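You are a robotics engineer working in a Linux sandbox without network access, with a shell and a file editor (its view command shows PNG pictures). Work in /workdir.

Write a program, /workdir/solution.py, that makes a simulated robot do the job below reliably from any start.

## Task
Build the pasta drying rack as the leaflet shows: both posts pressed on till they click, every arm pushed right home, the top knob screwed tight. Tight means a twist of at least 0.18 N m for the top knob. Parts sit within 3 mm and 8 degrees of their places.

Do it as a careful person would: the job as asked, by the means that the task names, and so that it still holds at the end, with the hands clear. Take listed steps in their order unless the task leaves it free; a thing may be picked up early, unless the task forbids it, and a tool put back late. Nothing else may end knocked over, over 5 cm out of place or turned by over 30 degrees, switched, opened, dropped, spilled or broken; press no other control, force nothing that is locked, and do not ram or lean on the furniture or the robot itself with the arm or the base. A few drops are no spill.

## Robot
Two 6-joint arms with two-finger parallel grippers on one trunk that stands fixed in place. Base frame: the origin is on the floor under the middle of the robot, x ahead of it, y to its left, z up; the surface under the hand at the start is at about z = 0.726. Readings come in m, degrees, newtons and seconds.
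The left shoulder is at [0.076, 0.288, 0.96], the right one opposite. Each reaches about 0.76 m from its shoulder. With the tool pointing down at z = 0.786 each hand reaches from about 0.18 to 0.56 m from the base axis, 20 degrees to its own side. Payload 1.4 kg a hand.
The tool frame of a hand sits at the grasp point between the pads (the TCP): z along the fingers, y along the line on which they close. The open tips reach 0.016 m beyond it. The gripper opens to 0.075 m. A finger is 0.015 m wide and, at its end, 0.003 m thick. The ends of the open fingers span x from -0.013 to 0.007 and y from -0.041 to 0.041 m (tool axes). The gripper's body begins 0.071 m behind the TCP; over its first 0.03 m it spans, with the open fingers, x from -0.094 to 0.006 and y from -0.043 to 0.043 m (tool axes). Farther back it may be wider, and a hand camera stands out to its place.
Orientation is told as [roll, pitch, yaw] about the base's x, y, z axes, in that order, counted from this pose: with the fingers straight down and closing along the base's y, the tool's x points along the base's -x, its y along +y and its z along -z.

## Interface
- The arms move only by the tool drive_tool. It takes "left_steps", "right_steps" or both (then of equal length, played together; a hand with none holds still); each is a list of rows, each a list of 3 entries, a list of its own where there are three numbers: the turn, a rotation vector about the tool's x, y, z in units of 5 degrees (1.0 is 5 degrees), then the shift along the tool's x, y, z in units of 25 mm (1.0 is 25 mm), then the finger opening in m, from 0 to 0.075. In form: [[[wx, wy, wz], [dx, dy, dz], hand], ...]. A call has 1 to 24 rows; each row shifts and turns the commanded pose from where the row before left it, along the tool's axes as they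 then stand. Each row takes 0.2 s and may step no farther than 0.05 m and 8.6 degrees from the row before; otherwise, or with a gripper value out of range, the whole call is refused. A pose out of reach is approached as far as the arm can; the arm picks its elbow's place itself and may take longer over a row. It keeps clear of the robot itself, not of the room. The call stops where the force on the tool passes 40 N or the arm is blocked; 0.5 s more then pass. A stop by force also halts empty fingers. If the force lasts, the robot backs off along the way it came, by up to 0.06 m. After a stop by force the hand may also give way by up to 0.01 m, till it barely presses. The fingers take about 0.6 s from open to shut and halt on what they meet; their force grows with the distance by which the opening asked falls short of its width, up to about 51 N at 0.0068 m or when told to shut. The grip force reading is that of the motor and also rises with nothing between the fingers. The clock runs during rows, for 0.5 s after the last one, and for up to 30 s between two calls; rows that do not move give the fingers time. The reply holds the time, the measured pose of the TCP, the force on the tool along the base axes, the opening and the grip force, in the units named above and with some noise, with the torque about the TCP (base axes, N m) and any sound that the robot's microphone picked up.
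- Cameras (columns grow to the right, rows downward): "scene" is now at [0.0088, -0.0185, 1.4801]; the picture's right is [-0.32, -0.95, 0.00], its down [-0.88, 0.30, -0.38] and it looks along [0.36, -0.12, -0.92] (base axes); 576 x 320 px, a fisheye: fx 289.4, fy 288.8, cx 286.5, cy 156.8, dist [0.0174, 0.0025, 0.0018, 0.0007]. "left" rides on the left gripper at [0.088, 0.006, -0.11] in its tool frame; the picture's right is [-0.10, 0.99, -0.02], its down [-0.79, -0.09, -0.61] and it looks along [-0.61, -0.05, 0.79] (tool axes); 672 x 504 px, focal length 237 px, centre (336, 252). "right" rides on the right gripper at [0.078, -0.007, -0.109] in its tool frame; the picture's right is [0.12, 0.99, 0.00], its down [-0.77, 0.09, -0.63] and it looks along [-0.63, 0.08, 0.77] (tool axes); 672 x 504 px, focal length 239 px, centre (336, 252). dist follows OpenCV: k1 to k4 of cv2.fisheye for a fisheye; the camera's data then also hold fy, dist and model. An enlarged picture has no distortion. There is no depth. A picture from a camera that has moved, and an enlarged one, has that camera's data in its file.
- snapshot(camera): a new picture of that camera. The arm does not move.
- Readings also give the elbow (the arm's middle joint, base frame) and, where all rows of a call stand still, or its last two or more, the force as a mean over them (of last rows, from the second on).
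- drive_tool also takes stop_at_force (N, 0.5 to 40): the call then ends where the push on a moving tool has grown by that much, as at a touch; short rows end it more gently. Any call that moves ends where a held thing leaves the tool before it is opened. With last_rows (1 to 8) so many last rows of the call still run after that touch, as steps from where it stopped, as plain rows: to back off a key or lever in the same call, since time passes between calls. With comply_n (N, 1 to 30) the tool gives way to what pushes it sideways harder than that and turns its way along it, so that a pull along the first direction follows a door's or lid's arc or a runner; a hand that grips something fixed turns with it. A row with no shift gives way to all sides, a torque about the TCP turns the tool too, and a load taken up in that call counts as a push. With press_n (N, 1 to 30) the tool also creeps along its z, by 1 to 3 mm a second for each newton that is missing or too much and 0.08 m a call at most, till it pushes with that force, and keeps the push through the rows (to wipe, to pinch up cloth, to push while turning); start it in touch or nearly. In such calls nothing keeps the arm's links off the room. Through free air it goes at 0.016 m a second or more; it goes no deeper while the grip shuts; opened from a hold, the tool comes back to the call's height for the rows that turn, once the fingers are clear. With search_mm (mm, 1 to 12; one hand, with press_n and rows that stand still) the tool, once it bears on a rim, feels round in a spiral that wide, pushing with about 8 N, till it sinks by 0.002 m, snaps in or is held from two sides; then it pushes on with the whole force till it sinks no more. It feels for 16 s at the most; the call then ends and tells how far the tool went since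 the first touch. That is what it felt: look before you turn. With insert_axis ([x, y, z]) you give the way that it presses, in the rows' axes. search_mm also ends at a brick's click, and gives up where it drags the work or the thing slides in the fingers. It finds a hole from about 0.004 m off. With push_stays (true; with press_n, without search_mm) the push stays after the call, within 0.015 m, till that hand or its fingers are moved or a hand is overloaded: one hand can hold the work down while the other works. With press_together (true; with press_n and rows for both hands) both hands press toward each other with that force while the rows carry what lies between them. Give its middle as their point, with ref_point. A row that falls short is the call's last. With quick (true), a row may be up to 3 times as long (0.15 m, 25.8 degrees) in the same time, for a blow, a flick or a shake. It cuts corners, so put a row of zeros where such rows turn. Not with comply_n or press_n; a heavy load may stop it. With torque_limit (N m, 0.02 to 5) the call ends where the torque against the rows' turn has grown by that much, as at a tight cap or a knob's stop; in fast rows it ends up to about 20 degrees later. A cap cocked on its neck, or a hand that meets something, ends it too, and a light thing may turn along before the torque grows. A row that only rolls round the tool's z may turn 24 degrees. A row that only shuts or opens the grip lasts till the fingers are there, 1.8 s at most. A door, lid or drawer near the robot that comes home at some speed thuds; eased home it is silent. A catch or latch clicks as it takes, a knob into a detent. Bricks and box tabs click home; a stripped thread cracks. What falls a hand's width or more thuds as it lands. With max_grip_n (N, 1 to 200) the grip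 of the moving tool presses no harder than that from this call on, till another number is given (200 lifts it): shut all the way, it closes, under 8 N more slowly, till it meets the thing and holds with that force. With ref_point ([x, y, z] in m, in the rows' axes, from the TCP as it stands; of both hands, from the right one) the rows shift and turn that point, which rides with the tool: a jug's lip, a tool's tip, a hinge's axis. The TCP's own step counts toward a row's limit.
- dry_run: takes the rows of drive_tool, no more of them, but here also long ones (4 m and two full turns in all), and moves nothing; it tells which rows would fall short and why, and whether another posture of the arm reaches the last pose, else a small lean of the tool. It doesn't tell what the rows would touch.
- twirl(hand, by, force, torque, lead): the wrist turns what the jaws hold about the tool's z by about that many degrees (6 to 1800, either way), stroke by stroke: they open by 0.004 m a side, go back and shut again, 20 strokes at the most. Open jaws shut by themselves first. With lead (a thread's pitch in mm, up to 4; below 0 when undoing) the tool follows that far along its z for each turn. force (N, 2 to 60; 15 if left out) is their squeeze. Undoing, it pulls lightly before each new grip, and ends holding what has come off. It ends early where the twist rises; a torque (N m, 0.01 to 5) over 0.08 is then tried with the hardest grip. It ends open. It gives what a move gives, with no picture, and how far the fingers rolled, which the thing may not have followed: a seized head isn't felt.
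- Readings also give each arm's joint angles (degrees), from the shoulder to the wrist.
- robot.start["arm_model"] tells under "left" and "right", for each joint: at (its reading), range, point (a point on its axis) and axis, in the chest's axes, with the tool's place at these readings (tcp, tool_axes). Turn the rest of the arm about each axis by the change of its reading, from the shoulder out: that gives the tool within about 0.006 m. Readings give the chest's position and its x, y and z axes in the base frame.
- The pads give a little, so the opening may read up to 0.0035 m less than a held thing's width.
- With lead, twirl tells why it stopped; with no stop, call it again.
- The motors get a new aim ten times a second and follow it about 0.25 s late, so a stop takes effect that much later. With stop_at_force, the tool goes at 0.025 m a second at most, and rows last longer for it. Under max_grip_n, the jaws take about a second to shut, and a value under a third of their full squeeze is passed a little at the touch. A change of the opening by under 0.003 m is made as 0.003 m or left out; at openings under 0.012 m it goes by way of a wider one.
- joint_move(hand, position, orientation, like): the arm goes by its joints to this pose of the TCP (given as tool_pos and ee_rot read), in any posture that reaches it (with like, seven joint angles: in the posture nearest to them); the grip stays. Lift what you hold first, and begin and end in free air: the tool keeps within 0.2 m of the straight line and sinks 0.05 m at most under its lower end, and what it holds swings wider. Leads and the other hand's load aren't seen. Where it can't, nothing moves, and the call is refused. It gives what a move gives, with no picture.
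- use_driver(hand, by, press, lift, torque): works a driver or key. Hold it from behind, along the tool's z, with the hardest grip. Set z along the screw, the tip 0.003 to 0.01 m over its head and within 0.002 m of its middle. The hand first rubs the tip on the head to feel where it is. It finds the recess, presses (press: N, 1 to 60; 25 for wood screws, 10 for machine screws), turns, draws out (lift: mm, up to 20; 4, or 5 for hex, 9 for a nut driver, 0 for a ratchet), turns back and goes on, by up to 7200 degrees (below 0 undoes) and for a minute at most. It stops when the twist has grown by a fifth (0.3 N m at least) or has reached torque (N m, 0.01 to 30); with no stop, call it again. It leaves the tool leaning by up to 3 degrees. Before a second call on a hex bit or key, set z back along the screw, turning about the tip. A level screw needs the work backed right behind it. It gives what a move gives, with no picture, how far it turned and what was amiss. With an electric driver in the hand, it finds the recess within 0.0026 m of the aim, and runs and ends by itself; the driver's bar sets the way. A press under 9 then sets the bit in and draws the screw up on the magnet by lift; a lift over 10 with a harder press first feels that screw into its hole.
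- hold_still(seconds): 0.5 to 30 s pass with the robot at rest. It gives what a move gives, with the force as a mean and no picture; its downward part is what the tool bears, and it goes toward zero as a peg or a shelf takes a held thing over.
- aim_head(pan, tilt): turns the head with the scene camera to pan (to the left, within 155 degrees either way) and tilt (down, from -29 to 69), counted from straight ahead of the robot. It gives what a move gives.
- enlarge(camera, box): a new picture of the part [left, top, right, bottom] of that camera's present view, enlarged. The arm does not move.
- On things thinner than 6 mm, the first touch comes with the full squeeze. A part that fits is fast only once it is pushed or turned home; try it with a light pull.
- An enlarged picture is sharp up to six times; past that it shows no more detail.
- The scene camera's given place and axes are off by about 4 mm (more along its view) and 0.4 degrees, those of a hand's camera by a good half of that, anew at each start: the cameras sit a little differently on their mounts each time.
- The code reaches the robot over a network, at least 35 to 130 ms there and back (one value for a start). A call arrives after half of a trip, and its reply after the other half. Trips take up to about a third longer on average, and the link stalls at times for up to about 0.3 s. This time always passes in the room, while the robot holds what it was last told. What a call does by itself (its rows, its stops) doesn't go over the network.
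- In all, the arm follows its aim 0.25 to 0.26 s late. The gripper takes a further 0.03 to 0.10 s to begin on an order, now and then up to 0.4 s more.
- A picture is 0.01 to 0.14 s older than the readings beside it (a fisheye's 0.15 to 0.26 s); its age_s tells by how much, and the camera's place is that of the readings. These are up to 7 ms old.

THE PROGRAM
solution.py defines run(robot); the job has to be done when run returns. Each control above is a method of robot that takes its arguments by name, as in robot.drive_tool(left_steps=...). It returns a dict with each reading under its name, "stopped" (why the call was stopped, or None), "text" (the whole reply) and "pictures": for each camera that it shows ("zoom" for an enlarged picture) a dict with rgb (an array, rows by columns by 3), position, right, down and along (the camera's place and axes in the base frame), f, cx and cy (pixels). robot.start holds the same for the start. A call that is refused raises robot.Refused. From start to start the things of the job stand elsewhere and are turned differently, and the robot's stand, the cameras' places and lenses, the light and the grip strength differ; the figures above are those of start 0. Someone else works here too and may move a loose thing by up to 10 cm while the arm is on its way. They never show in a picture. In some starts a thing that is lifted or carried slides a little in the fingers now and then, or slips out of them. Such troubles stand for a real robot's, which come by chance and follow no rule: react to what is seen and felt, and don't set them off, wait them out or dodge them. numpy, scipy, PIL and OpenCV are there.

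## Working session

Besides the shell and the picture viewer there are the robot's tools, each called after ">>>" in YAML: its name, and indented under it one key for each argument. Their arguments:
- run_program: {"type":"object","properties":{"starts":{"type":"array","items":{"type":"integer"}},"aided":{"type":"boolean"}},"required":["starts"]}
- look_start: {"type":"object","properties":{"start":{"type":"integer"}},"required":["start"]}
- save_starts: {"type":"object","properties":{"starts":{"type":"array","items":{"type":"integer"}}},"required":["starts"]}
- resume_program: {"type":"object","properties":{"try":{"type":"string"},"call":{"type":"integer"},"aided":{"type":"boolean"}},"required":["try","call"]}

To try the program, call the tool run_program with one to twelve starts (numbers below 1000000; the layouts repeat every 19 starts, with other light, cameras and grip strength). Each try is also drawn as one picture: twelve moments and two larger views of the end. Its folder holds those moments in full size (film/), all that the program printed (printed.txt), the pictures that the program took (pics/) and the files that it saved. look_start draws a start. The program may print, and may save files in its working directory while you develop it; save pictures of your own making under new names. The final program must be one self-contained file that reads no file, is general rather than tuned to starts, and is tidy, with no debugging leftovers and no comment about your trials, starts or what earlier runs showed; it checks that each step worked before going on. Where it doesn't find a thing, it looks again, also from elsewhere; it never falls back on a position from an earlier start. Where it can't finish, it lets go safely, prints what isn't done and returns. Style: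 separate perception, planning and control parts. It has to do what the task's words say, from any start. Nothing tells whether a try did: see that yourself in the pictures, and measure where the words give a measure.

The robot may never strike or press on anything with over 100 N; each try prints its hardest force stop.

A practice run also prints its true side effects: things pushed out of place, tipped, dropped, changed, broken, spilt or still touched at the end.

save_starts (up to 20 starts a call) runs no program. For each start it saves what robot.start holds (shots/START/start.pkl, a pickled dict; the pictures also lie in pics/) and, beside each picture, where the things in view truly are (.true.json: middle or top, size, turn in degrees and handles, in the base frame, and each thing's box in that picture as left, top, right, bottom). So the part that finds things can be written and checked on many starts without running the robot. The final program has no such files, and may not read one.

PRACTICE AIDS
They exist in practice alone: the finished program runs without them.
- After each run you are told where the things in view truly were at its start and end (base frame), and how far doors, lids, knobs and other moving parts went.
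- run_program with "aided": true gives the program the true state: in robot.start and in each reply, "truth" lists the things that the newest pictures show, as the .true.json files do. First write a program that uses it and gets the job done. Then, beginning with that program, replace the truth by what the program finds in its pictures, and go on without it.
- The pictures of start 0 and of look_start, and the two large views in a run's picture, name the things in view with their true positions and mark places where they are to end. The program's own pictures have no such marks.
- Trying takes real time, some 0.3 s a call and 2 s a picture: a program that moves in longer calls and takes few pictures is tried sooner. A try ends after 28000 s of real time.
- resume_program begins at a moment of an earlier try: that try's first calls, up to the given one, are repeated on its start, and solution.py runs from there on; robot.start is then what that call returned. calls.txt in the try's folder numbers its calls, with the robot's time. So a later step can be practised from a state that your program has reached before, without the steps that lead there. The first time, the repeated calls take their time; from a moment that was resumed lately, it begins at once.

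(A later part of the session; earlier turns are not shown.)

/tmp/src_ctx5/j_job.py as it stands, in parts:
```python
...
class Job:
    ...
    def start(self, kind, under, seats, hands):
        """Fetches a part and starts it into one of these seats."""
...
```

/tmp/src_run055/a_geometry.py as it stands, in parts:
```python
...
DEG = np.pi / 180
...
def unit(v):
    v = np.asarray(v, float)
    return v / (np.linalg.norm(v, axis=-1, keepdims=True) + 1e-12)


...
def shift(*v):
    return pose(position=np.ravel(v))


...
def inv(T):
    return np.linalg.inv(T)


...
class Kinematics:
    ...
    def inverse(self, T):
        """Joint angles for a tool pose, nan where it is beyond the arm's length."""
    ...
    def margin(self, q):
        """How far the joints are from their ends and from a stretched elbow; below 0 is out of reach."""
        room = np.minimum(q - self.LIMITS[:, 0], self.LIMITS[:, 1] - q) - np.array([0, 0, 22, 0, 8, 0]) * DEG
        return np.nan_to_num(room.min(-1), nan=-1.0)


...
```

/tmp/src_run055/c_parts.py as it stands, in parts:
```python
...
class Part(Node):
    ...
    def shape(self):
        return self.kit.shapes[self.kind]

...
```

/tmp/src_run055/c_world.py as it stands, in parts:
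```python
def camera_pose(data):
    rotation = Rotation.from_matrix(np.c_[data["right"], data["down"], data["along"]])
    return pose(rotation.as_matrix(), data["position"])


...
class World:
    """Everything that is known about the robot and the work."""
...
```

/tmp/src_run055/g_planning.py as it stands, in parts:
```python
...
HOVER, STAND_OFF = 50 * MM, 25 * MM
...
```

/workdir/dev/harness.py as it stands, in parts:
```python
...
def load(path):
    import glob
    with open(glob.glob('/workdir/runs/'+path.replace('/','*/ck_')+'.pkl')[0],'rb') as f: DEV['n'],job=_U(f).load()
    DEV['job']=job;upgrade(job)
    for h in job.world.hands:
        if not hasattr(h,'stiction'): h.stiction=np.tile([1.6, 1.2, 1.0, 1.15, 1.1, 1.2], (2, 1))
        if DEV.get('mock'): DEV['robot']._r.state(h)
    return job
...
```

```bash
cd /workdir && cat src/j_job.py; cat src/c_world.py
```

```text
# ======================================================================================
# The job
# ======================================================================================


class Job:
    """The leaflet's steps. Each does only what is still undone, so after any trouble the build is simply begun again."""

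    def __init__(self, robot):
        self.world = World(robot.start)
        self.link = Link(robot, self.world)
        self.planner = Planner(self.world)
        self.eyes = Eyes(self.link, self.world)
        self.control = Controller(self.link, self.world, self.planner)
        self.skills = Skills(self.world, self.eyes, self.planner, self.control)
        self.site = None

    def prepare(self):
        """Finds the work, and the errors of the arms and the cameras."""
        world = self.world
        for hand in world.hands:
            self.control.jump(hand, hand.solve(self.planner.rest_pose(hand, 0)))
        self.eyes.aim(0)
        self.eyes.find_board(self.eyes.tiles())
        for hand in world.hands:
            self.control.jump(hand, hand.solve(self.planner.rest_pose(hand)))
        for pan in (0, 15, -15):
            self.eyes.aim(pan)
            tiles = self.eyes.first_survey()
            if tiles:
                break
        else:
            raise Trouble("the board and the foot aren't seen")
        sights = {hand: [] for hand in world.hands}
        for hand in world.hands:
            for joints in self.planner.lookouts(hand, 6):
                self.control.travel(hand, joints)
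                view = self.eyes.sight(hand, 30)
                sights[hand] += [view] * (view is not None)
                hand.rezero()
            self.skills.rest(hand)
        self.eyes.calibrate(tiles, sights)
        log("calibrated", [len(v) for v in sights.values()], "scale %.4f" % (world.kit.mm / MM), *[(h.zero / DEG).round(1) for h in world.hands], self.eyes.missing())
        self.search()
        self.site = self.planner.site()

    def provide(self, kind, errand, spoken_for=()):
        """A hold by which a loose part of this kind can be brought to a goal. If need be, one is first laid elsewhere."""
        world, sides = self.world, [hand.side for hand in errand.hands]
        for detours in range(5):
            parts = [part for part in world.loose(kind) if part not in spoken_for]
            parts.sort(key=lambda part: norm(part.middle - self.site[:3, 3]))
            parts = [part for part in parts if np.sign(place(inv(self.site), part.middle)[1]) in sides] or parts
            hold = self.planner.direct(parts, errand)
            cost = hold.cost if hold else np.inf
            detour = self.planner.detour(parts, errand, cost + 2) if cost > Planner.AWKWARD and detours < 4 else None
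            if detour is None:
                break
            self.skills.relay(detour)
        if hold is None:
            for part in () if any(map(self.uncover, parts)) else parts:
                world.doubt(part)
            raise Trouble(f"no {kind} could be taken where it lay")
        return hold

    def lay_aside(self, part):
        """Lays a loose part away from the rack. Tells whether there was a way."""
        hold = self.planner.choose(part, self.planner.aside(part, part.world, self.world.hands), MOVING[part.kind])
        if hold:
            self.skills.relay(hold)
        return hold is not None

    def uncover(self, part):
        """Gets a loose part out from under the rack's arms. Tells whether there was a way."""
        for _ in range(3):
            hold = self.planner.move_off(part)
            if hold is None:
                break
            self.skills.swing(hold)
            if self.lay_aside(part):
                return True
        return False

    def place_foot(self):
        world = self.world
        if world.foot is None:
            raise Trouble("the foot isn't seen")
        if len(world.rack) == 1 and norm(world.foot.world[:2, 3] - self.site[:2, 3]) > 20 * MM:
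            errand = Errand(world.hands, [self.site @ turn(2, yaw * DEG) for yaw in range(30, 360, 60)], HOVER * Z)
            self.skills.relay(self.provide("foot", errand))

    def clear_site(self):
        """Lays aside the parts that would be out of reach under the rack's arms."""
        world = self.world
        for part in world.loose("knob") + world.loose("short post") + world.loose("hub"):
            if norm((part.middle - world.foot.middle)[:2]) < 0.175:
                self.lay_aside(part)

    def stack(self, kind, under):
        """Sets a post, a hub or the knob on the part under it, and brings it home."""
        world, skills = self.world, self.skills
        if not world.on(under, kind):
            errand = Errand.onto(under, kind, world.kit.seats(kind, under.kind), world.hands)
            hold = self.provide(kind, errand)
            skills.pick(hold)
            mate = skills.present(hold.hand, under, errand)
            skills.enter(mate)
            self.seat(mate, False)
        part, = world.on(under, kind)
        if not part.home:
            self.seat(*skills.regrasp({part: world.hands}), True)
        if not part.home:
            raise Trouble(f"the {kind} doesn't go home")
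        return part

    def seat(self, mate, again):
        """A knob has to be tight, and a post has to click, unless it stays right down under a second hard push."""
        part, skills = mate.part, self.skills
        if part.kind == "knob":
            sure, force = skills.screw(mate), 0
        else:
            force = skills.push(mate, 8 if part.kind == "hub" else 34)
            sure = part.clicked or part.kind == "hub"
        skills.gauge(mate)
        part.home = part.offset[2] < skills.HOME if sure else again and force >= 30 and part.offset[2] < skills.HOME / 2
        save(self, part.kind[:4] + str(len(self.world.rack)))

    def face(self, hub, hole):
        """Turns the rack on its site until this hole faces the left hand."""
        for _ in range(5):
            angle = wrap(heading(self.site[:3, 1]) - heading(hub.world[:3, 0]) - hole * np.pi / 3)
            slide = (self.site - hub.world)[:3, 3] * (1, 1, 0)
            log("face", angle / DEG, slide / MM)
            if abs(angle) < 6 * DEG and norm(slide) < 25 * MM:
                return
            slide *= min(1, 30 * MM / norm(slide))
            goals = [shift(slide) @ hub.world @ turn(2, np.clip(angle, -most * DEG, most * DEG)) for most in (70, 35)]
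            hold = self.planner.choose(hub, Errand(self.world.hands, goals, costs=(0, 5)), PRESSING["hub"])
            if hold is None:
                return
            self.skills.swing(hold)

    def fetch_arms(self, hub, errands):
        """Has each of these hands bring an arm before its hole. They pick them up at once where there is room."""
        holds = {}
        for hand, errand in errands.items():
            if not hand.held:
                holds[hand] = self.provide("arm", errand, [hold.part for hold in holds.values()])
        if len(holds) == 2 and sum(hand.side * hold.part.middle[1] for hand, hold in holds.items()) > 0.22:
            self.skills.pick(*holds.values())
        for hand in holds:
            if not hand.held:
                self.skills.rest(self.world.other(hand))
                self.skills.pick(holds[hand])
        return [self.skills.present(hand, hub, errand) for hand, errand in errands.items()]

    def pair(self, hub, first):
        """Pushes arms into two opposite holes at once, so that each hand bears the push of the other."""
        world, skills = self.world, self.skills
        self.face(hub, first)
        errands, started = {}, {}
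        for hand, hole in zip(world.hands, (first, (first + 3) % 6)):
            if world.arm_in(hub, hole):
                started[world.arm_in(hub, hole)] = [hand]
            else:
                seats = [world.kit.seats("arm", "hub")[hole] @ turn(2, spin * DEG) for spin in (0, -10, 10)]
                errands[hand] = Errand.onto(hub, "arm", seats, [hand])
        mates = self.fetch_arms(hub, errands)
        for mate in mates:
            skills.enter(mate)
        mates += skills.regrasp(started)
        skills.deepen_holds(mates)
        stalled = skills.work_in(mates, hard=not errands)
        skills.gauge(*mates)
        for mate in mates:
            mate.part.home = stalled and mate.part.offset[2] < skills.HOME
        log("pair", stalled, *[(mate.part.offset / units(1, 1)).round(1) for mate in mates])
        save(self, "pair%d" % len(world.rack))

    def fill(self, hub):
        """Gives a hub its six arms."""
        world = self.world
        for _ in range(7):
            arms = [world.arm_in(hub, hole) for hole in range(6)]
            holes = [hole for hole in range(6) if not all(arm and arm.home for arm in arms[hole % 3::3])]
            if not holes:
                return
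            if len(world.rack) == 3:
                self.clear_site()
            self.pair(hub, min(holes, key=lambda k: angle_between((hub.world @ world.kit.mouth(k))[:3, 2], self.site[:3, 1])))
        raise Trouble("an arm doesn't go home")

    def build(self):
        self.place_foot()
        post = self.stack("long post", self.world.foot)
        self.fill(self.stack("hub", post))
        stub = self.stack("short post", post)
        self.fill(self.stack("hub", stub))
        self.stack("knob", stub)

    def search(self):
        """Looks for parts that are missing: with the head turned, and then from the hands."""
        world, eyes = self.world, self.eyes
        if eyes.missing():
            for pan in (30, -30):
                eyes.aim(pan)
                eyes.complete(Survey(world, eyes.tiles()))
            eyes.aim(0)
        for hand in world.hands:
            for joints in self.planner.lookouts(hand, 4) if eyes.missing() and not hand.held else ():
                self.control.travel(hand, joints)
                view = eyes.sight(hand)
                if view:
                    eyes.complete(Survey(world, view[:1]))
            self.skills.rest(hand)

    def withdraw(self, keep=False):
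        """Lets go and takes the hands out of the way; one that is stuck tries again after the other. Tells whether that worked.

        With keep, a hand may hold on to a drying arm.
        """
        busy = [hand for hand in self.world.hands if hand.held or not self.skills.resting(hand)]
        for hand in busy * 3:
                if hand in busy:
                    self.control.relax(*busy)
                    self.skills.free(hand, keep and hand.held is not None and hand.held.kind == "arm")
                    self.skills.rest(hand)
                    busy.remove(hand)
        return not busy

    def recover(self, keep):
        """Gets the hands clear and finds out how things stand."""
        self.planner.failed += self.skills.latest
        self.skills.latest = []
        self.eyes.find_rack(self.eyes.tiles())
        if not self.withdraw(keep):
            raise Trouble("a hand can't be got clear")
        self.eyes.resurvey()
        self.search()
        log("recovered", self.eyes.missing())

    def undone(self):
        counts = {kind: count - sum(p.kind == kind and p.home for p in self.world.parts) for kind, count in Kit.COUNT.items()}
        return ", ".join(f"{count} x {kind}" for kind, count in counts.items() if count and kind != "foot")

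    def report(self):
        """What was found on the finished rack, or else what is still to do."""
        if self.undone():
            return f"Not done, still to be fitted: {self.undone()}."
        seated = [part for part in self.world.rack if part.parent]
        clicks = sum(part.clicked for part in seated if part.kind.endswith("post"))
        proud = max(part.offset[2] for part in seated)
        return (f"The rack is built: {clicks} posts clicked, the knob took {self.skills.twist:.2f} N m, "
                f"and no part stands over {proud / MM:.1f} mm proud of its seat.")

    def work(self):
        """Builds the rack, taking stock after each trouble. Gives up when troubles go on without any headway."""
        setbacks, before = 0, None
        while setbacks < 7:
            try:
                if self.site is None:
                    self.prepare()
                elif setbacks:
                    self.recover(setbacks == 1)
                self.build()
                return
            except Exception as trouble:
                print(f"Setback: {trouble}.")
                log("Trouble:", trouble if isinstance(trouble, Trouble) else __import__("traceback").format_exc())
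                save(self, "trouble%d" % DEV["n"])
                setbacks, before = 1 + setbacks * (self.undone() == before), self.undone()


def run(robot):
    job = Job(robot)
    job.work()
    job.withdraw()
    print(job.report())
def camera_pose(data):
    rotation = Rotation.from_matrix(np.c_[data["right"], data["down"], data["along"]])
    return pose(rotation.as_matrix(), data["position"])


def solid(pieces, rods, slack):
    """A piece of the robot: convex pieces, and rods (two ends and a radius, in mm) that stand in for them."""
    shape = Shape(slack=slack * MM)
    for corners in pieces:
        shape.add_piece(corners)
    shape.balls = np.vstack([beads(*rod) for rod in rods]) * MM
    return shape


def finger_shape(side):
    sections = [box(x, np.multiply(side, y), [z]) for z, x, y in
                ((16, (-6, 7), (1.4, 3)), (-15, (-37, 9), (1.8, 8)), (-38, (-60, 10), (3.3, 17)), (-71, (-94, 13), (5.5, 28)))]
    sections[-1] = np.r_[sections[-1], box((-93, 12), (side * 4.6, side * 28), [-57])]
    rods = [((0, side * 3, 10), (3, side * 6, -20), 6), ((-10, side * 3, 0), (-30, side * 5, -30), 6),
            ((0, side * 10, -35), (-35, side * 10, -45), 11), ((0, side * 14, -62), (-80, side * 14, -64), 14)]
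    return solid([np.r_[a, b] for a, b in zip(sections, sections[1:])], rods, 1.5)


class Hand:
    """What is known of one arm: its joints and their errors, its camera, its shape and what it holds."""

    OPEN = 0.075

    def __init__(self, name, start):
        self.name, self.side = name, 1 if name == "left" else -1
        self.kinematics = Kinematics(name, start["chest position"])
        self.zero, self.flex = np.zeros(6), np.zeros(6)
        self.stiction = np.tile([1.6, 1.2, 1.0, 1.15, 1.1, 1.2], (2, 1))
        self.opening, self.aim = self.OPEN, None
        self.held = self.origin = self.mate = None
        cheeks = [box((-94, 13), y, (-92, -60)) for y in ((-45, -18), (18, 45))]
        palm = solid([*cheeks, box((-94, 11), (-18, 18), (-92, -71)), box((-90, -60), (-20, 20), (-115, -90)),
                      prism(2, (-44, 0, 0), 30, (-200, -90)), box((-20, 80), (-6, 6), (-133, -121))],
                     [((-5, y, -78), (-76, y, -78), 19) for y in (-27, 0, 27)] + [((-44, 0, -100), (-44, 0, -170), 34)], 4)
        self.wrist = Node(np.eye(4))
        self.tool = Node(np.eye(4), self.wrist, palm)
        self.mount = inv(read_pose(start, name)) @ camera_pose(start["pictures"][name])
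        housing = solid([box((-15, 15), (-15, 15), (-36, -2))], [((0, 0, -18), (0, 0, -18), 22)], 1)
        self.camera = Node(self.mount, self.tool, housing)
        self.fingers = [Node(np.eye(4), self.tool, finger_shape(side)) for side in (1, -1)]
        self.limbs = [Node(np.eye(4), None, shape) for shape in (
            solid([prism(2, (0, 0, 0), 45, (0, 305))], [((0, 0, 40), (0, 0, 264), 48)], 8),
            solid([box((-40, 275), (-38, 38), (25, 92))], [((0, 0, 40), (245, 0, 60), 42)], 8),
            solid([prism(2, (74, 0, 0), 33, (-45, 80)), box((0, 74), (-38, 38), (-30, 60))],
                  [((74, 0, -15), (74, 0, 50), 36)], 8))]
        self.update(start)

    def update(self, reply):
        self.reading = read_pose(reply, self.name)
        rounded, grain = np.delete(reply[self.name + "_joint angles"], 2) * DEG, units(0.1, 0.1)
        slopes = np.r_[self.kinematics.jacobian(rounded) / grain[:, None], np.eye(6) / grain[3]]
        misses = np.r_[difference(self.reading, self.kinematics.forward(rounded)) / grain, np.zeros(6)]
        self.joints = rounded + np.linalg.lstsq(slopes, misses, rcond=None)[0]
        self.width = reply[self.name + "_width"]
        self.torque = np.array(reply[self.name + "_ft_torque"])
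        frames = self.links(self.joints)
        self.wrist.local = frames[-1]
        for limb, T in zip(self.limbs, frames[1:]):
            limb.local = T
        for finger, side in zip(self.fingers, (1, -1)):
            finger.local = shift(side * self.width / 2 * Y)

    def links(self, joints):
        return self.kinematics.links(joints + self.zero - self.flex)

    def pose_at(self, joints):
        """Where the tool truly is at these joint readings."""
        return self.links(joints)[-1] @ self.tool.local

    def solve(self, T):
        """The joint readings at which the tool truly has this pose."""
        return self.kinematics.inverse(T @ inv(self.tool.local)) - self.zero + self.flex

    def ease(self, T):
        return self.kinematics.margin(self.solve(T))

    def rezero(self):
        """Puts the error that was seen in the tool's pose down to the joints, so that it holds in other postures."""
        self.zero = self.kinematics.inverse(self.tool.world) - self.joints
        self.wrist.local, self.tool.local = self.tool.world, np.eye(4)

    def carry(self, part):
        part.attach(self.tool)
        self.held, self.origin = part, part.world

    @property
    def point(self):
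        """The frame that matters in a move, in the tool's frame: that of the held part, if any."""
        return self.held.local if self.held else np.eye(4)

    @property
    def bodies(self):
        return [self.tool, self.camera, *self.fingers, *self.limbs]


class World:
    """Everything that is known about the robot and the work."""

    def __init__(self, start):
        self.hands = [Hand(name, start) for name in HANDS]
        self.head = Node(camera_pose(start["pictures"]["scene"]))
        self.scene = Node(np.eye(4), self.head)
        self.plate = Node(shift(start["chest position"]), None, solid(
            [box((-100, 157), (-410, 410), (-90, -70))], [((145, -400, -80), (145, 400, -80), 14)], 15))
        self.kit = Kit(1.0)
        self.board = Part("board", self.kit, shift(0.73 * Z))
        self.leaflet = None
        self.parts, self.mirages = [], []

    def forget(self, part):
        self.parts = [other for other in self.parts if other is not part]

    def doubt(self, part):
        """Forgets a loose part, and from now on trusts less what looks like it in that place."""
        self.forget(part)
        self.mirages.append(part)

    @property
    def top(self):
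        return self.board.local[2, 3]

    @property
    def table(self):
        return self.top - Kit.BOARD_THICK * self.kit.mm

    def ground(self, points):
        """The height of the board or of the table under these points."""
        inside = np.abs(place(inv(self.board.world), points)[..., :2]) < np.array(Kit.BOARD) * self.kit.mm
        return self.table + (self.top - self.table) * inside.all(-1)

    def elbow_room(self, points):
        """How far these points lie inside the space that is taken to be free of walls: before the robot, or about the board."""
        beside_board = np.abs(place(inv(self.board.world), points)[..., 1]) - Kit.BOARD[1] * MM
        return np.maximum(0.5 - np.abs(points[..., 1]), 0.21 - beside_board)

    def notched(self, point, way):
        """Whether a drying arm with this middle and heading would lie in the notches of the rails."""
        x, y = place(inv(self.board.world), point)[:2] / self.kit.mm
        return 137 < abs(y) < 357 and abs(x + 24) < 47 and abs(wrap(way - heading(self.board.world[:3, 0]), np.pi)) < 8 * DEG

    def bed(self, a, b, radius):
        """The heights of the two ends of a rod that lies from a to b on whatever is there."""
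        points, steps, rises = np.linspace(a, b, 29), np.linspace(-1, 1, 29), np.linspace(-35, 35, 141) * MM
        balls = np.vstack([part.balls for part in self.parts + [self.board] if part.parent is None])
        overlap = np.square(balls[:, 3] + radius) - np.square(norm(points[:, None, :2] - balls[:, :2]))
        floor = np.maximum(self.ground(points) + radius, np.where(overlap > 0, balls[:, 2] + np.sqrt(overlap.clip(0)), 0).max(1))
        middles = (floor - np.outer(rises, steps)).max(1)
        return middles.min() + rises[middles.argmin()] * steps[[0, -1]]

    def plausible(self, point):
        """Whether a loose part may be seen at this point of the table."""
        near = np.abs(place(inv(self.board.world), point)[:2]) < np.array(Kit.BOARD) * self.kit.mm + 0.25
        back = inv(self.plate.world)
        hidden = self.plate.shape.hides(place(back, self.scene.world[:3, 3]), place(back, [point]), 0)[0]
        return near.all() and not hidden and not (self.leaflet and self.leaflet.covers(point))

    def bodies(self):
        return self.parts + [self.plate] + [body for hand in self.hands for body in hand.bodies]

    def loose(self, kind):
        return self.on(None, kind)

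    def on(self, under, kind):
        return [part for part in self.parts if part.kind == kind and part.parent is under]

    def arm_in(self, hub, hole):
        """The arm in a hub's hole, or None."""
        way = self.kit.mouth(hole)[:3, 2]
        return next((arm for arm in self.on(hub, "arm") if arm.seat[:3, 2] @ way > 0.9), None)

    def free_seats(self):
        """For each seat of the rack that is ready for its part: the kind of that part, the part under it and the seat."""
        ready = [part for part in self.rack if part.home or part is self.foot]
        holes = [("arm", hub, seat) for hub in ready if hub.kind == "hub"
                 for hole, seat in enumerate(self.kit.seats("arm", "hub")) if not self.arm_in(hub, hole)]
        return holes + [(kind, part, self.kit.seats(kind, under)[0]) for kind, under in Kit.SEATS
                        for part in ready if part.kind == under and not self.on(part, kind)]

    @property
    def foot(self):
        return next((part for part in self.parts if part.kind == "foot"), None)

    @property
    def rack(self):
        return self.carried(self.foot)

    def carried(self, node):
        """The parts that move with this node."""
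        return [part for part in self.parts if node in part.chain()]

    def other(self, hand):
        return self.hands[hand is self.hands[0]]
```

```bash
cd /workdir && ls runs/055_start263; cat runs/055_start263/printed.txt; sed -n 825,875p runs/055_start263/calls.txt | cut -c1-260; ls runs/055_start263/pics | tail -12
```

```text
calls.txt
film
film.png
pics
printed.txt
solution.py
Setback: the right hand can't reach along its line.
Setback: a hand can't be got clear.
Setback: a hand can't be got clear.
Setback: a hand can't be got clear.
Setback: a hand can't be got clear.
Setback: a hand can't be got clear.
Setback: a hand can't be got clear.
Not done, still to be fitted: 4 x arm, 1 x knob.
825 1202.7 s drive_tool
826 1204.2 s drive_tool
827 1206.2 s drive_tool
828 1208.9 s drive_tool
829 1211.0 s drive_tool
830 1212.6 s drive_tool
831 1214.1 s drive_tool
832 1214.2 s enlarge
833 1214.3 s enlarge
834 1216.4 s drive_tool
835 1217.7 s drive_tool
836 1219.1 s drive_tool
837 1219.3 s enlarge
838 1221.0 s drive_tool
839 1222.4 s drive_tool
840 1224.5 s drive_tool
841 1227.2 s drive_tool
842 1229.9 s drive_tool
843 1232.3 s drive_tool
844 1233.9 s drive_tool
845 1235.7 s drive_tool
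846 1235.9 s enlarge
847 1236.0 s enlarge
848 1236.2 s enlarge
849 1236.3 s enlarge
850 1236.5 s enlarge
851 1236.7 s enlarge
852 1248.2 s drive_tool
853 1249.7 s drive_tool
854 1252.1 s drive_tool
855 1256.5 s drive_tool
856 1257.3 s joint_move
857 1258.8 s drive_tool
858 1260.7 s drive_tool
859 1262.1 s drive_tool
860 1263.6 s drive_tool
861 1265.0 s drive_tool
862 1266.5 s drive_tool
863 1266.6 s enlarge
864 1266.8 s enlarge
865 1266.9 s enlarge
866 1267.1 s enlarge
867 1267.2 s enlarge
868 1267.4 s enlarge
869 1278.9 s drive_tool
870 1280.2 s drive_tool
871 1281.6 s drive_tool
872 1282.9 s drive_tool
873 1284.3 s drive_tool
874 1285.6 s drive_tool
875 1285.7 s enlarge
966_zoom.json
966_zoom.png
967_zoom.json
967_zoom.png
968_zoom.json
968_zoom.png
969_zoom.json
969_zoom.png
970_zoom.json
970_zoom.png
971_zoom.json
971_zoom.png
```

```bash
cd /workdir && cat src/a_geometry.py | sed -n 110,221p; cat dev/ld.py; for c in 832 833 837; do cat runs/055_start263/pics/${c}_zoom.json; echo; done; sed -n 760,825p runs/055_start263/calls.txt | awk '{printf "%s:%s ", $1, substr($4,1,1)}'
```

```text
def respun(A, B):
    """The turn about its own z axis that brings pose A nearest to pose B."""
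    M = inv(A) @ B
    return turn(2, np.arctan2(M[1, 0] - M[0, 1], M[0, 0] + M[1, 1]))


def angle_between(a, b):
    return np.arccos(np.clip(unit(a) @ unit(b), -1, 1))


def units(mm, degrees):
    return np.r_[np.broadcast_to(mm, 3) * MM, np.broadcast_to(degrees, 3) * DEG]


def spread(mm, degrees, about=np.eye(4)):
    """The covariance of a pose that is unsure by so much along and round the axes of a frame fixed in it."""
    R = about[:3, :3]
    root = np.block([[R, np.cross(about[:3, 3], R.T).T], [0 * R, R]]) * units(mm, degrees)
    return root @ root.T


class Node:
    """A frame in a tree of poses."""

    def __init__(self, local, parent=None, shape=None):
        self.local, self.parent, self.shape = local, parent, shape

    @property
    def world(self):
        return self.local if self.parent is None else self.parent.world @ self.local

    @world.setter
    def world(self, T):
        self.local = T if self.parent is None else inv(self.parent.world) @ T

    def attach(self, parent):
        T = self.world
        self.parent = parent
        self.world = T

    def chain(self):
        return [self] + (self.parent.chain() if self.parent else [])


class Kinematics:
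    """Closed-form kinematics of one arm. All methods also take stacks of poses or joints."""

    LIMITS = np.array([[-148, 173], [-88, 118], [2, 175], [-88, 88], [2, 178], [-118, 118]]) * DEG
    SHOULDER, UPPER, FORE, WRIST = 0.02, 0.264, (0.245, 0.06), 0.074
    TOOL = turn(1, np.pi / 2) @ shift(0.044, 0, 0.1663)
    MASSES = ((1, (0, 0, 0.13), 1.3), (2, (0.12, 0, 0.05), 0.9), (3, (0.05, 0, 0.02), 0.45), (6, (-0.035, 0, -0.1), 0.9))

    def __init__(self, hand, chest):
        self.sign = 1 if hand == "right" else -1
        self.base = np.add(chest, (0.06, -0.3 * self.sign, 0))

    def links(self, q):
        """The frames of the six joints and of the tool."""
        q, s = np.moveaxis(np.asarray(q, float), -1, 0), self.sign
        steps = [shift(self.base) @ turn(2, s * q[0]),
                 shift(self.SHOULDER, 0, 0) @ turn(1, q[1]),
                 shift(0, 0, self.UPPER) @ turn(1, q[2] - np.pi / 2),
                 shift(self.FORE[0], 0, self.FORE[1]) @ turn(1, q[3]),
                 shift(self.WRIST, 0, 0) @ turn(2, -s * (q[4] - np.pi / 2)),
                 turn(0, s * q[5]), self.TOOL]
        return list(itertools.accumulate(steps, np.matmul))

    def forward(self, q):
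        return self.links(q)[-1]

    def inverse(self, T):
        """Joint angles for a tool pose, nan where it is beyond the arm's length."""
        W = T @ inv(self.TOOL)
        w = W[..., :3, 3] - self.base
        swing = heading(w)
        M = turn(2, -swing) @ W
        pitch = np.arctan2(-M[..., 2, 0], M[..., 0, 0])
        yaw = np.arcsin(np.clip(M[..., 1, 0], -1, 1))
        roll = np.arctan2(-M[..., 1, 2], M[..., 1, 1])
        out = norm(w[..., :2]) - self.SHOULDER - self.WRIST * np.cos(pitch)
        up = w[..., 2] + self.WRIST * np.sin(pitch)
        a, b, c = self.UPPER, np.hypot(*self.FORE), np.hypot(out, up)
        with np.errstate(invalid="ignore"):
            lift = np.arctan2(out, up) - np.arccos((a * a + c * c - b * b) / (2 * a * c))
            bend = np.arccos((c * c - a * a - b * b) / (2 * a * b)) + np.arctan2(self.FORE[1], self.FORE[0])
        s = self.sign
        return np.stack([s * swing, lift, bend, pitch - lift - bend + np.pi / 2, np.pi / 2 - s * yaw, s * roll], -1)

    def jacobian(self, q, point=None):
        """How the tool, or a point that rides with it, shifts and turns with each joint."""
        frames, s = self.links(q), self.sign
        axes = np.array([k * F[:3, i] for F, i, k in zip(frames, (2, 1, 1, 1, 2, 0), (s, 1, 1, 1, -s, s))])
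        levers = (frames[-1][:3, 3] if point is None else point) - np.array([F[:3, 3] for F in frames[:6]])
        return np.r_[np.cross(axes, levers).T, axes.T]

    def weight(self, q):
        """The torque that the arm's own weight puts on each joint."""
        frames = self.links(q)
        return sum(-9.81 * mass * self.jacobian(q, place(frames[link], at))[2] * (np.arange(6) <= link)
                   for link, at, mass in self.MASSES)

    def margin(self, q):
        """How far the joints are from their ends and from a stretched elbow; below 0 is out of reach."""
        room = np.minimum(q - self.LIMITS[:, 0], self.LIMITS[:, 1] - q) - np.array([0, 0, 22, 0, 8, 0]) * DEG
        return np.nan_to_num(room.min(-1), nan=-1.0)


def read_pose(reply, hand):
    rotation = Rotation.from_euler("xyz", reply[hand + "_ee_rot"], degrees=True).as_matrix()
    return pose(rotation @ np.diag([-1.0, 1.0, -1.0]), reply[hand + "_tool_pos"])


import glob,sys,os
os.environ["OPENBLAS_NUM_THREADS"]="1"
for f in sorted(glob.glob('/workdir/src/[a-z]_*.py'))+['/workdir/dev/base.py','/workdir/dev/harness.py','/workdir/dev/steps.py']: exec(compile(open(f).read(),f,'exec'))



760:e 761:e 762:d 763:j 764:d 765:j 766:d 767:j 768:e 769:e 770:d 771:d 772:d 773:d 774:d 775:e 776:e 777:d 778:j 779:e 780:d 781:j 782:e 783:e 784:e 785:d 786:d 787:d 788:d 789:d 790:d 791:d 792:e 793:e 794:d 795:d 796:e 797:e 798:d 799:d 800:d 801:d 802:e 803:e 804:e 805:e 806:d 807:d 808:d 809:d 810:d 811:d 812:d 813:d 814:e 815:e 816:d 817:e 818:e 819:d 820:d 821:d 822:d 823:e 824:e 825:d cat: runs/055_start263/pics/832_zoom.json: No such file or directory
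cat: runs/055_start263/pics/833_zoom.json: No such file or directory
cat: runs/055_start263/pics/837_zoom.json: No such file or directory
```

```bash
cd /workdir && ls runs/055_start263/film; ls runs/055_start263/pics | grep png | awk -F_ '$1>770 && $1<850' | tr '\n' ' '; ls runs/054_start248 | head -40; cat dev/mz.py
```

```text
00_0s.png
01_80s.png
02_128s.png
03_187s.png
04_259s.png
05_358s.png
06_442s.png
07_610s.png
08_834s.png
09_1030s.png
10_1203s.png
11_1369s.png
773_zoom.png 792_zoom.png 793_zoom.png 794_zoom.png 801_zoom.png 802_zoom.png 811_zoom.png 812_zoom.png 819_zoom.png 820_zoom.png 827_zoom.png 828_zoom.png 831_zoom.png 834_zoom.png 835_zoom.png 836_zoom.png 844_zoom.png 845_zoom.png 848_zoom.png 849_zoom.png calls.txt
ck_cal.pkl
ck_end.pkl
ck_hub11.pkl
ck_hub3.pkl
ck_knob18.pkl
ck_long2.pkl
ck_pair13.pkl
ck_pair15.pkl
ck_pair17.pkl
ck_pair5.pkl
ck_pair7.pkl
ck_pair9.pkl
ck_shor10.pkl
dev.txt
f0065_000_0.jpg
f0082_001_0.jpg
f0085_002_0.jpg
f0100_003_0.jpg
f0104_004_0.jpg
f0115_005_0.jpg
f0115_005_1.jpg
f0122_006_0.jpg
f0122_006_1.jpg
f0130_007_0.jpg
f0130_007_1.jpg
f0137_008_0.jpg
f0137_008_1.jpg
f0149_009_0.jpg
f0149_009_1.jpg
f0154_010_0.jpg
f0164_011_0.jpg
f0164_011_1.jpg
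f0168_012_0.jpg
f0168_012_1.jpg
f0176_013_0.jpg
f0176_013_1.jpg
f0189_014_0.jpg
f0189_014_1.jpg
f0196_015_0.jpg
import cv2,glob,numpy as np,sys
# usage: mz.py run pattern cols [scale] [from] [to]
run=sorted(glob.glob(f'/workdir/runs/{sys.argv[1]}*'))[-1]
f=sorted(glob.glob(f'{run}/{sys.argv[2]}'),key=lambda s:(len(s.split('/')[-1].split('_')[0]),s));c=int(sys.argv[3]);sc=float(sys.argv[4]) if len(sys.argv)>4 else 1
if len(sys.argv)>5: f=f[int(sys.argv[5]):int(sys.argv[6]) if len(sys.argv)>6 else None]
i=[cv2.resize(cv2.imread(x),None,fx=sc,fy=sc,interpolation=cv2.INTER_AREA) for x in f]
H=max(a.shape[0] for a in i);W=max(a.shape[1] for a in i)
o=np.zeros((H*((len(i)+c-1)//c),W*c,3),np.uint8)
for k,a in enumerate(i):
    cv2.putText(a,f[k].split('/')[-1][:-4],(3,14),0,0.45,(0,255,255),1)
    o[k//c*H:k//c*H+a.shape[0],k%c*W:k%c*W+a.shape[1]]=a
cv2.imwrite('/workdir/view/a.png',o);print(len(f),o.shape)
```

```bash
cd /workdir && cat > /tmp/a.py <<'E'
exec(open('/workdir/dev/ld.py').read())
import json
d='/workdir/runs/055_start263/pics/'
print(os.listdir(d)[:0], sorted(f for f in os.listdir(d) if 'zoom' not in f)[:10])
fs=sorted(glob.glob(d+'*_zoom.json'),key=lambda s:int(s.split('/')[-1].split('_')[0]))
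for f in fs:
    n=int(f.split('/')[-1].split('_')[0])
    if 825<n<900:
        j=json.load(open(f)); print(n, j.get('camera'), np.round(j['position'],3), np.round(j['along'],2), round(j['f']))
print(j)
E
python /tmp/a.py
```

```text
[] ['000_left.json', '000_left.png', '000_right.json', '000_right.png', '000_scene.json', '000_scene.png']
827 None [0.303 0.384 0.956] [ 0.07 -0.13 -0.99] 426
828 None [ 0.294 -0.279  0.938] [ 0.19  0.15 -0.97] 370
831 None [0.314 0.151 1.138] [-0.11  0.2  -0.97] 425
834 None [ 0.338 -0.06   1.13 ] [-0.02 -0.29 -0.96] 372
835 None [0.314 0.151 1.138] [-0.11  0.2  -0.97] 793
836 None [0.024 0.    1.491] [ 0.53  0.   -0.85] 1140
844 None [0.318 0.133 1.136] [-0.13  0.19 -0.97] 619
845 None [0.024 0.    1.491] [ 0.53  0.   -0.85] 1250
848 None [0.32  0.133 1.136] [-0.13  0.19 -0.97] 609
849 None [0.024 0.    1.491] [ 0.53  0.   -0.85] 1263
854 None [0.32  0.128 1.134] [-0.12  0.17 -0.98] 572
855 None [0.024 0.    1.491] [ 0.53  0.   -0.85] 1300
856 None [ 0.338 -0.06   1.131] [-0.02 -0.29 -0.96] 806
857 None [0.024 0.    1.491] [ 0.53  0.   -0.85] 1196
866 None [ 0.339 -0.038  1.13 ] [-0.02 -0.26 -0.96] 594
867 None [0.024 0.    1.491] [ 0.53  0.   -0.85] 1317
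869 None [ 0.338 -0.038  1.13 ] [-0.02 -0.26 -0.97] 591
870 None [0.024 0.    1.491] [ 0.53  0.   -0.85] 1317
875 None [ 0.34  -0.035  1.129] [-0.03 -0.24 -0.97] 555
876 None [0.024 0.    1.491] [ 0.53  0.   -0.85] 1354
885 None [0.318 0.123 1.134] [-0.11  0.16 -0.98] 548
886 None [0.024 0.    1.491] [ 0.53  0.   -0.85] 1339
890 None [0.317 0.123 1.126] [-0.12  0.17 -0.98] 403
899 None [0.024 0.    1.491] [ 0.53  0.   -0.85] 897
{'position': [0.0235, 0.0001, 1.4908], 'right': [0.001, -1.0, 0.0], 'down': [-0.8488, -0.0009, -0.5287], 'along': [0.5287, 0.0005, -0.8488], 'f': 897.2, 'cx': 756.6, 'cy': 428.5, 'age_s': 0.227}
```

```bash
cd /workdir && cat > /tmp/a.py <<'E'
exec(open('/workdir/dev/ld.py').read())
import json
d='/workdir/runs/055_start263/pics/'
print(json.load(open(d+'000_right.json')))
job=load('054_start248/pair15')
w=job.world; h=w.hands[1]
for n in (834,856,866,875):
    j=json.load(open(d+'%d_zoom.json'%n))
    T=camera_pose(j)@inv(h.mount)
    q=h.kinematics.inverse(T)
    print(n,T[:3,3].round(3),T[:3,2].round(2),(q/DEG).round(1),h.kinematics.margin(q)/DEG)
ways = np.array([0.9 * HOVER * size * unit(up * Z - T[:3, 2]) for size in (1, 0.6) for up in (0, 0.5, 1.5, 10)])
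for way in ways:
    q=h.kinematics.inverse(shift(way)@T); print(way.round(3),(q/DEG).round(1),h.kinematics.margin(q)/DEG)
E
python /tmp/a.py
```

```text
{'position': [0.2453, -0.0863, 1.0626], 'right': [-0.0964, 0.9929, 0.0702], 'down': [0.802, 0.0357, 0.5963], 'along': [0.5896, 0.1138, -0.7997], 'f': 273.4, 'cx': 336.0, 'cy': 252.0, 'age_s': 0.054}
834 [ 0.326 -0.097  0.995] [-0.21  0.39 -0.9 ] [ 18.   11.6  96.3  77.3  64.3 102.3] 10.734662619242284
856 [ 0.326 -0.096  0.996] [-0.21  0.39 -0.9 ] [ 18.   11.5  96.3  77.1  64.  102.3] 10.911006490786956
866 [ 0.328 -0.072  0.994] [-0.22  0.41 -0.88] [ 21.4  13.6  94.8  74.9  62.4 104.9] 13.060663407458865
875 [ 0.327 -0.065  0.992] [-0.23  0.43 -0.87] [ 22.   14.   95.4  73.8  61.1 105.5] 12.510846932948514
[ 0.01  -0.019  0.039] [ 18.3  15.   85.2  85.   61.4 101.2] 3.0039715036123296
[ 0.007 -0.013  0.042] [ 19.4  14.7  84.9  85.   61.3 102.6] 3.021824831741271
[ 0.004 -0.008  0.044] [ 20.5  14.3  85.   84.7  61.2 103.7] 3.2753419058542366
[ 0.001 -0.002  0.045] [ 21.7  14.   85.2  84.2  61.1 105.1] 3.8211423130212
[ 0.006 -0.012  0.024] [ 19.8  14.4  89.5  80.5  61.2 102.9] 7.541958957077053
[ 0.004 -0.008  0.025] [ 20.5  14.2  89.4  80.4  61.2 103.7] 7.558255154666096
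[ 0.003 -0.005  0.026] [ 21.1  14.   89.4  80.3  61.1 104.4] 7.712840373744054
[ 0.001 -0.001  0.027] [ 21.8  13.8  89.6  80.   61.1 105.3] 8.040610627473189
```

View /workdir/runs/055_start263/film/11_1369s.png

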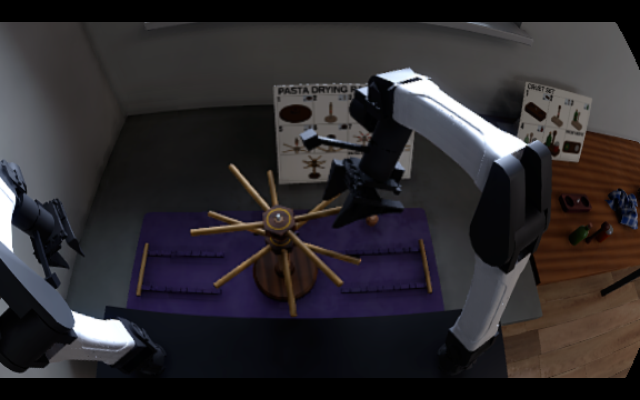

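```bash
cd /workdir && python - <<'E'
import cv2,numpy as np
d='/workdir/runs/055_start263/pics/'
ims=[cv2.imread(d+'%d_zoom.png'%n) for n in (875,876,886,900,903)]
ims.append(cv2.imread('/workdir/runs/055_start263/film/10_1203s.png'))
H=max(a.shape[0] for a in ims);W=max(a.shape[1] for a in ims)
o=np.zeros((H*2,W*3,3),np.uint8)
for k,a in enumerate(ims): o[k//3*H:k//3*H+a.shape[0],k%3*W:k%3*W+a.shape[1]]=np.clip(255*(a/255.)**0.65,0,255)
cv2.imwrite('view/a.png',o);print(o.shape)
E
```

```text
(1152, 2016, 3)
```

>>> save_starts:
  starts: [263]

```text
shots/263: start.pkl, pics/000_scene.true.json, pics/000_right.true.json, pics/000_left.true.json
```

View /workdir/view/a.png

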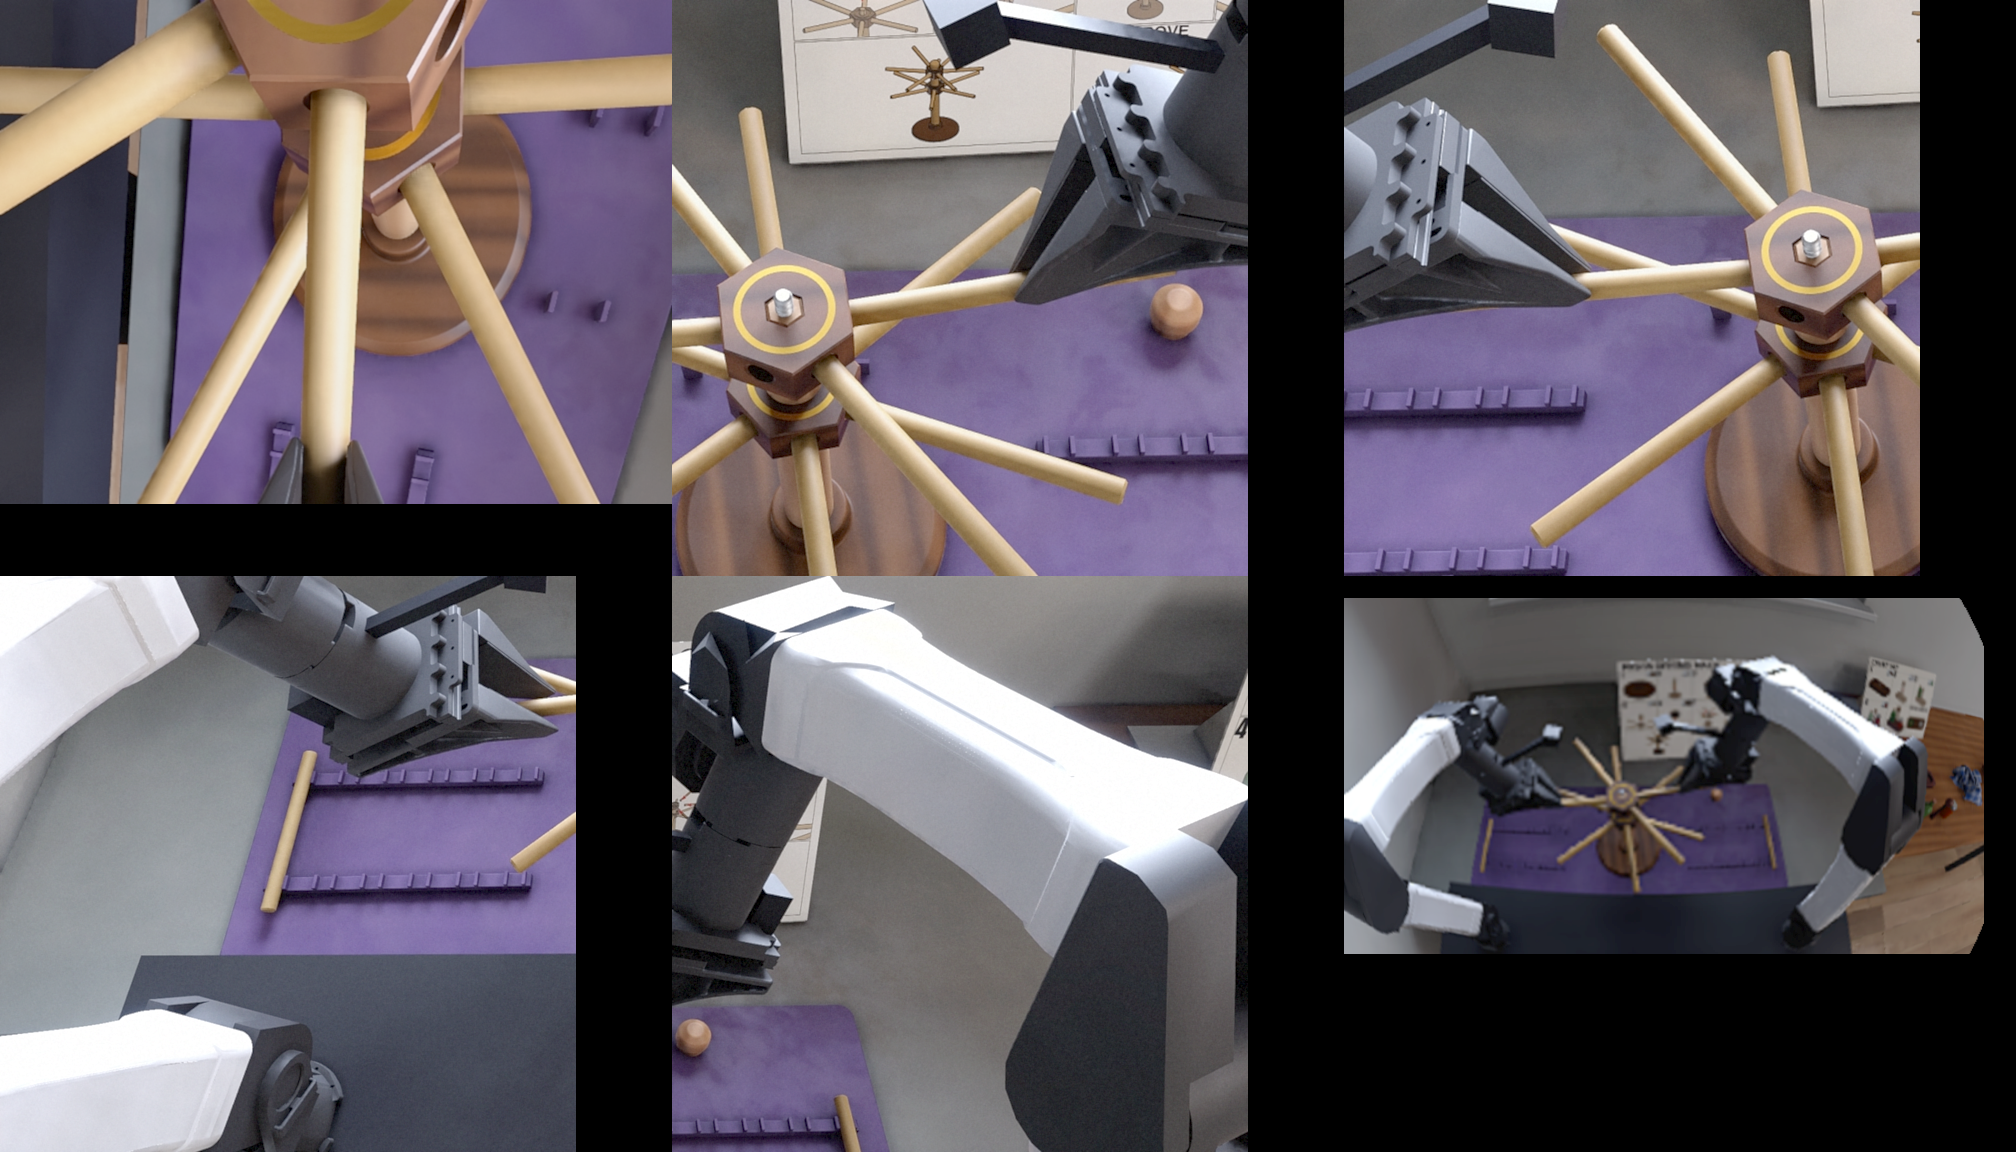

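```bash
cd /workdir && cat > /tmp/a.py <<'E'
exec(open('/workdir/dev/ld.py').read())
import json,pickle
d='/workdir/runs/055_start263/pics/'
w=World(pickle.load(open('shots/263/start.pkl','rb'))); h=w.hands[1]
for n in (834,856,866,875):
    j=json.load(open(d+'%d_zoom.json'%n))
    T=camera_pose(j)@inv(h.mount)
    q=h.kinematics.inverse(T)
    print(n,T[:3,3].round(3),T[:3,2].round(2),(q/DEG).round(1),h.kinematics.margin(q)/DEG)
ways = np.array([0.9 * HOVER * size * unit(up * Z - T[:3, 2]) for size in (1, 0.6) for up in (0, 0.5, 1.5, 10)])
for way in ways:
    q=h.kinematics.inverse(shift(way)@T); print(way.round(3),(q/DEG).round(1),h.kinematics.margin(q)/DEG)
E
python /tmp/a.py
```

```text
834 [ 0.324 -0.097  1.007] [-0.19  0.32 -0.93] [ 19.9  10.7  93.   80.3  68.4 104.7] 7.651692872813012
856 [ 0.324 -0.096  1.007] [-0.18  0.33 -0.93] [ 19.9  10.6  93.   80.2  68.2 104.7] 7.82832116768823
866 [ 0.326 -0.072  1.005] [-0.19  0.35 -0.92] [ 23.2  12.8  91.4  78.3  66.6 107.1] 9.745331197523619
875 [ 0.325 -0.066  1.003] [-0.2   0.37 -0.91] [ 23.7  13.1  92.   77.2  65.3 107.6] 10.404832234650216
[ 0.009 -0.017  0.041] [ 20.4  14.6  80.9  88.3  65.5 104. ] -0.3031432561024659
[ 0.006 -0.011  0.043] [ 21.5  14.3  80.7  88.3  65.4 105.2] -0.29704831790812025
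[ 0.004 -0.007  0.044] [ 22.3  14.1  80.7  88.1  65.4 106.1] -0.12040598635195483
[ 0.001 -0.002  0.045] [ 23.4  13.9  80.8  87.7  65.3 107.3] 0.2682580774023766
[ 0.005 -0.01   0.025] [ 21.7  13.8  85.6  83.8  65.4 105.4] 4.224090233686326
[ 0.004 -0.007  0.026] [ 22.3  13.6  85.5  83.8  65.4 106.1] 4.231999977545359
[ 0.002 -0.004  0.027] [ 22.9  13.5  85.5  83.7  65.4 106.7] 4.339422736920183
[ 0.    -0.001  0.027] [ 23.5  13.3  85.6  83.4  65.3 107.4] 4.571945759688922
```

```bash
cd /workdir && sed -n 1,110p src/a_geometry.py | grep -n -A6 "def blend"; cat dev/ed.py; cat dev/harness.py | head -60; cat dev/final.py
```

```text
105:def blend(A, B, t):
106-    rotation = A[:3, :3] @ rot_exp(t * rot_log(inv(A) @ B))
107-    return pose(rotation, (1 - t) * A[:3, 3] + t * B[:3, 3])
108-
109-
110-def respun(A, B):
def edit(path,*pairs):
    s=open(path).read()
    for a,b in zip(pairs[::2],pairs[1::2]):
        assert s.count(a)>=1,('missing',a)
        s=s.replace(a,b)
    open(path,'w').write(s)
def cut(path,a,b,new):
    s=open(path).read();i=s.index(a);j=s.index(b,i+1) if b else len(s)
    open(path,'w').write(s[:i]+new+s[j:])

class _P(pickle.Pickler):
    def persistent_id(s,o):
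        if isinstance(o,Proxy): return 'robot'
        if isinstance(o,type) and globals().get(o.__name__) is o: return o.__name__
class _U(pickle.Unpickler):
    def persistent_load(s,p): return DEV.get('robot') if p=='robot' else globals()[p]
DEV={'n':0,'img':0};T0=time.time()
STD=('tool_pos','ee_rot','force','ft_torque','width','joint angles','elbow','chest','head pan','time_s','text','pictures','joints allow','truth','times; it has','stops so far','taken')
def log(*a):
    with open('dev.txt','a') as f: print('#%d'%DEV['n'],*a,file=f)
def say(*a): print('#%d'%DEV['n'],*a);log(*a)
class Proxy:
    def __init__(s,r): s._r=r;s.start=r.start;s.Refused=r.Refused;DEV['robot']=s
    def __getattr__(s,name):
        def f(**k):
            DEV['n']+=1;r=getattr(s._r,name)(**k)
            x={a:b for a,b in r.items() if b is not None and not any(t in a for t in STD)}
            if name=='drive_tool' and DEV.get('job'):
                with open('jl.txt','a') as f:
                    for h in DEV['job'].world.hands:
                        if h.name+'_steps' in k: print(DEV['n'],h.side,int(h.held is not None),*h.kinematics.inverse(h.aim),*h.kinematics.inverse(read_pose(r,h.name)),*r.get(h.name+'_mean force',r[h.name+'_force']),*r[h.name+'_ft_torque'],*np.delete(r[h.name+'_joint angles'],2),*r['chest position'],*np.ravel(r['chest axes']),file=f)
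            if x: (say if DEV.get('loud') else log)(name,str(x)[:500])
            return r
        return f
def save(job,tag):
    with open(f'ck_{tag}.pkl','wb') as f: _P(f).dump((DEV['n'],job))
    log('checkpoint',tag,'t=%.0f'%(time.time()-T0),'cpu=%.0f'%time.process_time())
def load(path):
    import glob
    with open(glob.glob('/workdir/runs/'+path.replace('/','*/ck_')+'.pkl')[0],'rb') as f: DEV['n'],job=_U(f).load()
    DEV['job']=job;upgrade(job)
    for h in job.world.hands:
        if not hasattr(h,'stiction'): h.stiction=np.tile([1.6, 1.2, 1.0, 1.15, 1.1, 1.2], (2, 1))
        if DEV.get('mock'): DEV['robot']._r.state(h)
    return job
def show(fit,tag=''):
    for i,p in enumerate(fit.pictures): cv2.imwrite('f%04d_%03d_%s%d.jpg'%(DEV['n'],DEV['img'],tag,i),draw(fit,p),[1,92])
    if DEV.get('keep',1):
        for p in fit.pictures: p._levels={}
        with open('k%04d_%03d_%s.pkl'%(DEV['n'],DEV['img'],tag),'wb') as f: _P(f).dump((fit,DEV['job'].world))
    DEV['img']+=1
def mm(T): return (gap(T)/units(1,1)).round(1)
import glob,re
s=''.join(open(f).read().rstrip('\n')+'\n\n\n' for f in sorted(glob.glob('/workdir/src/[a-z]_*.py')))
s=''.join(l for l in s.splitlines(True) if not re.match(r'\s+(log|show|save)\(',l) and not l.rstrip().endswith('# dev')).rstrip('\n')+'\n'
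compile(s,'solution.py','exec');open('/workdir/solution.py','w').write(s)
```

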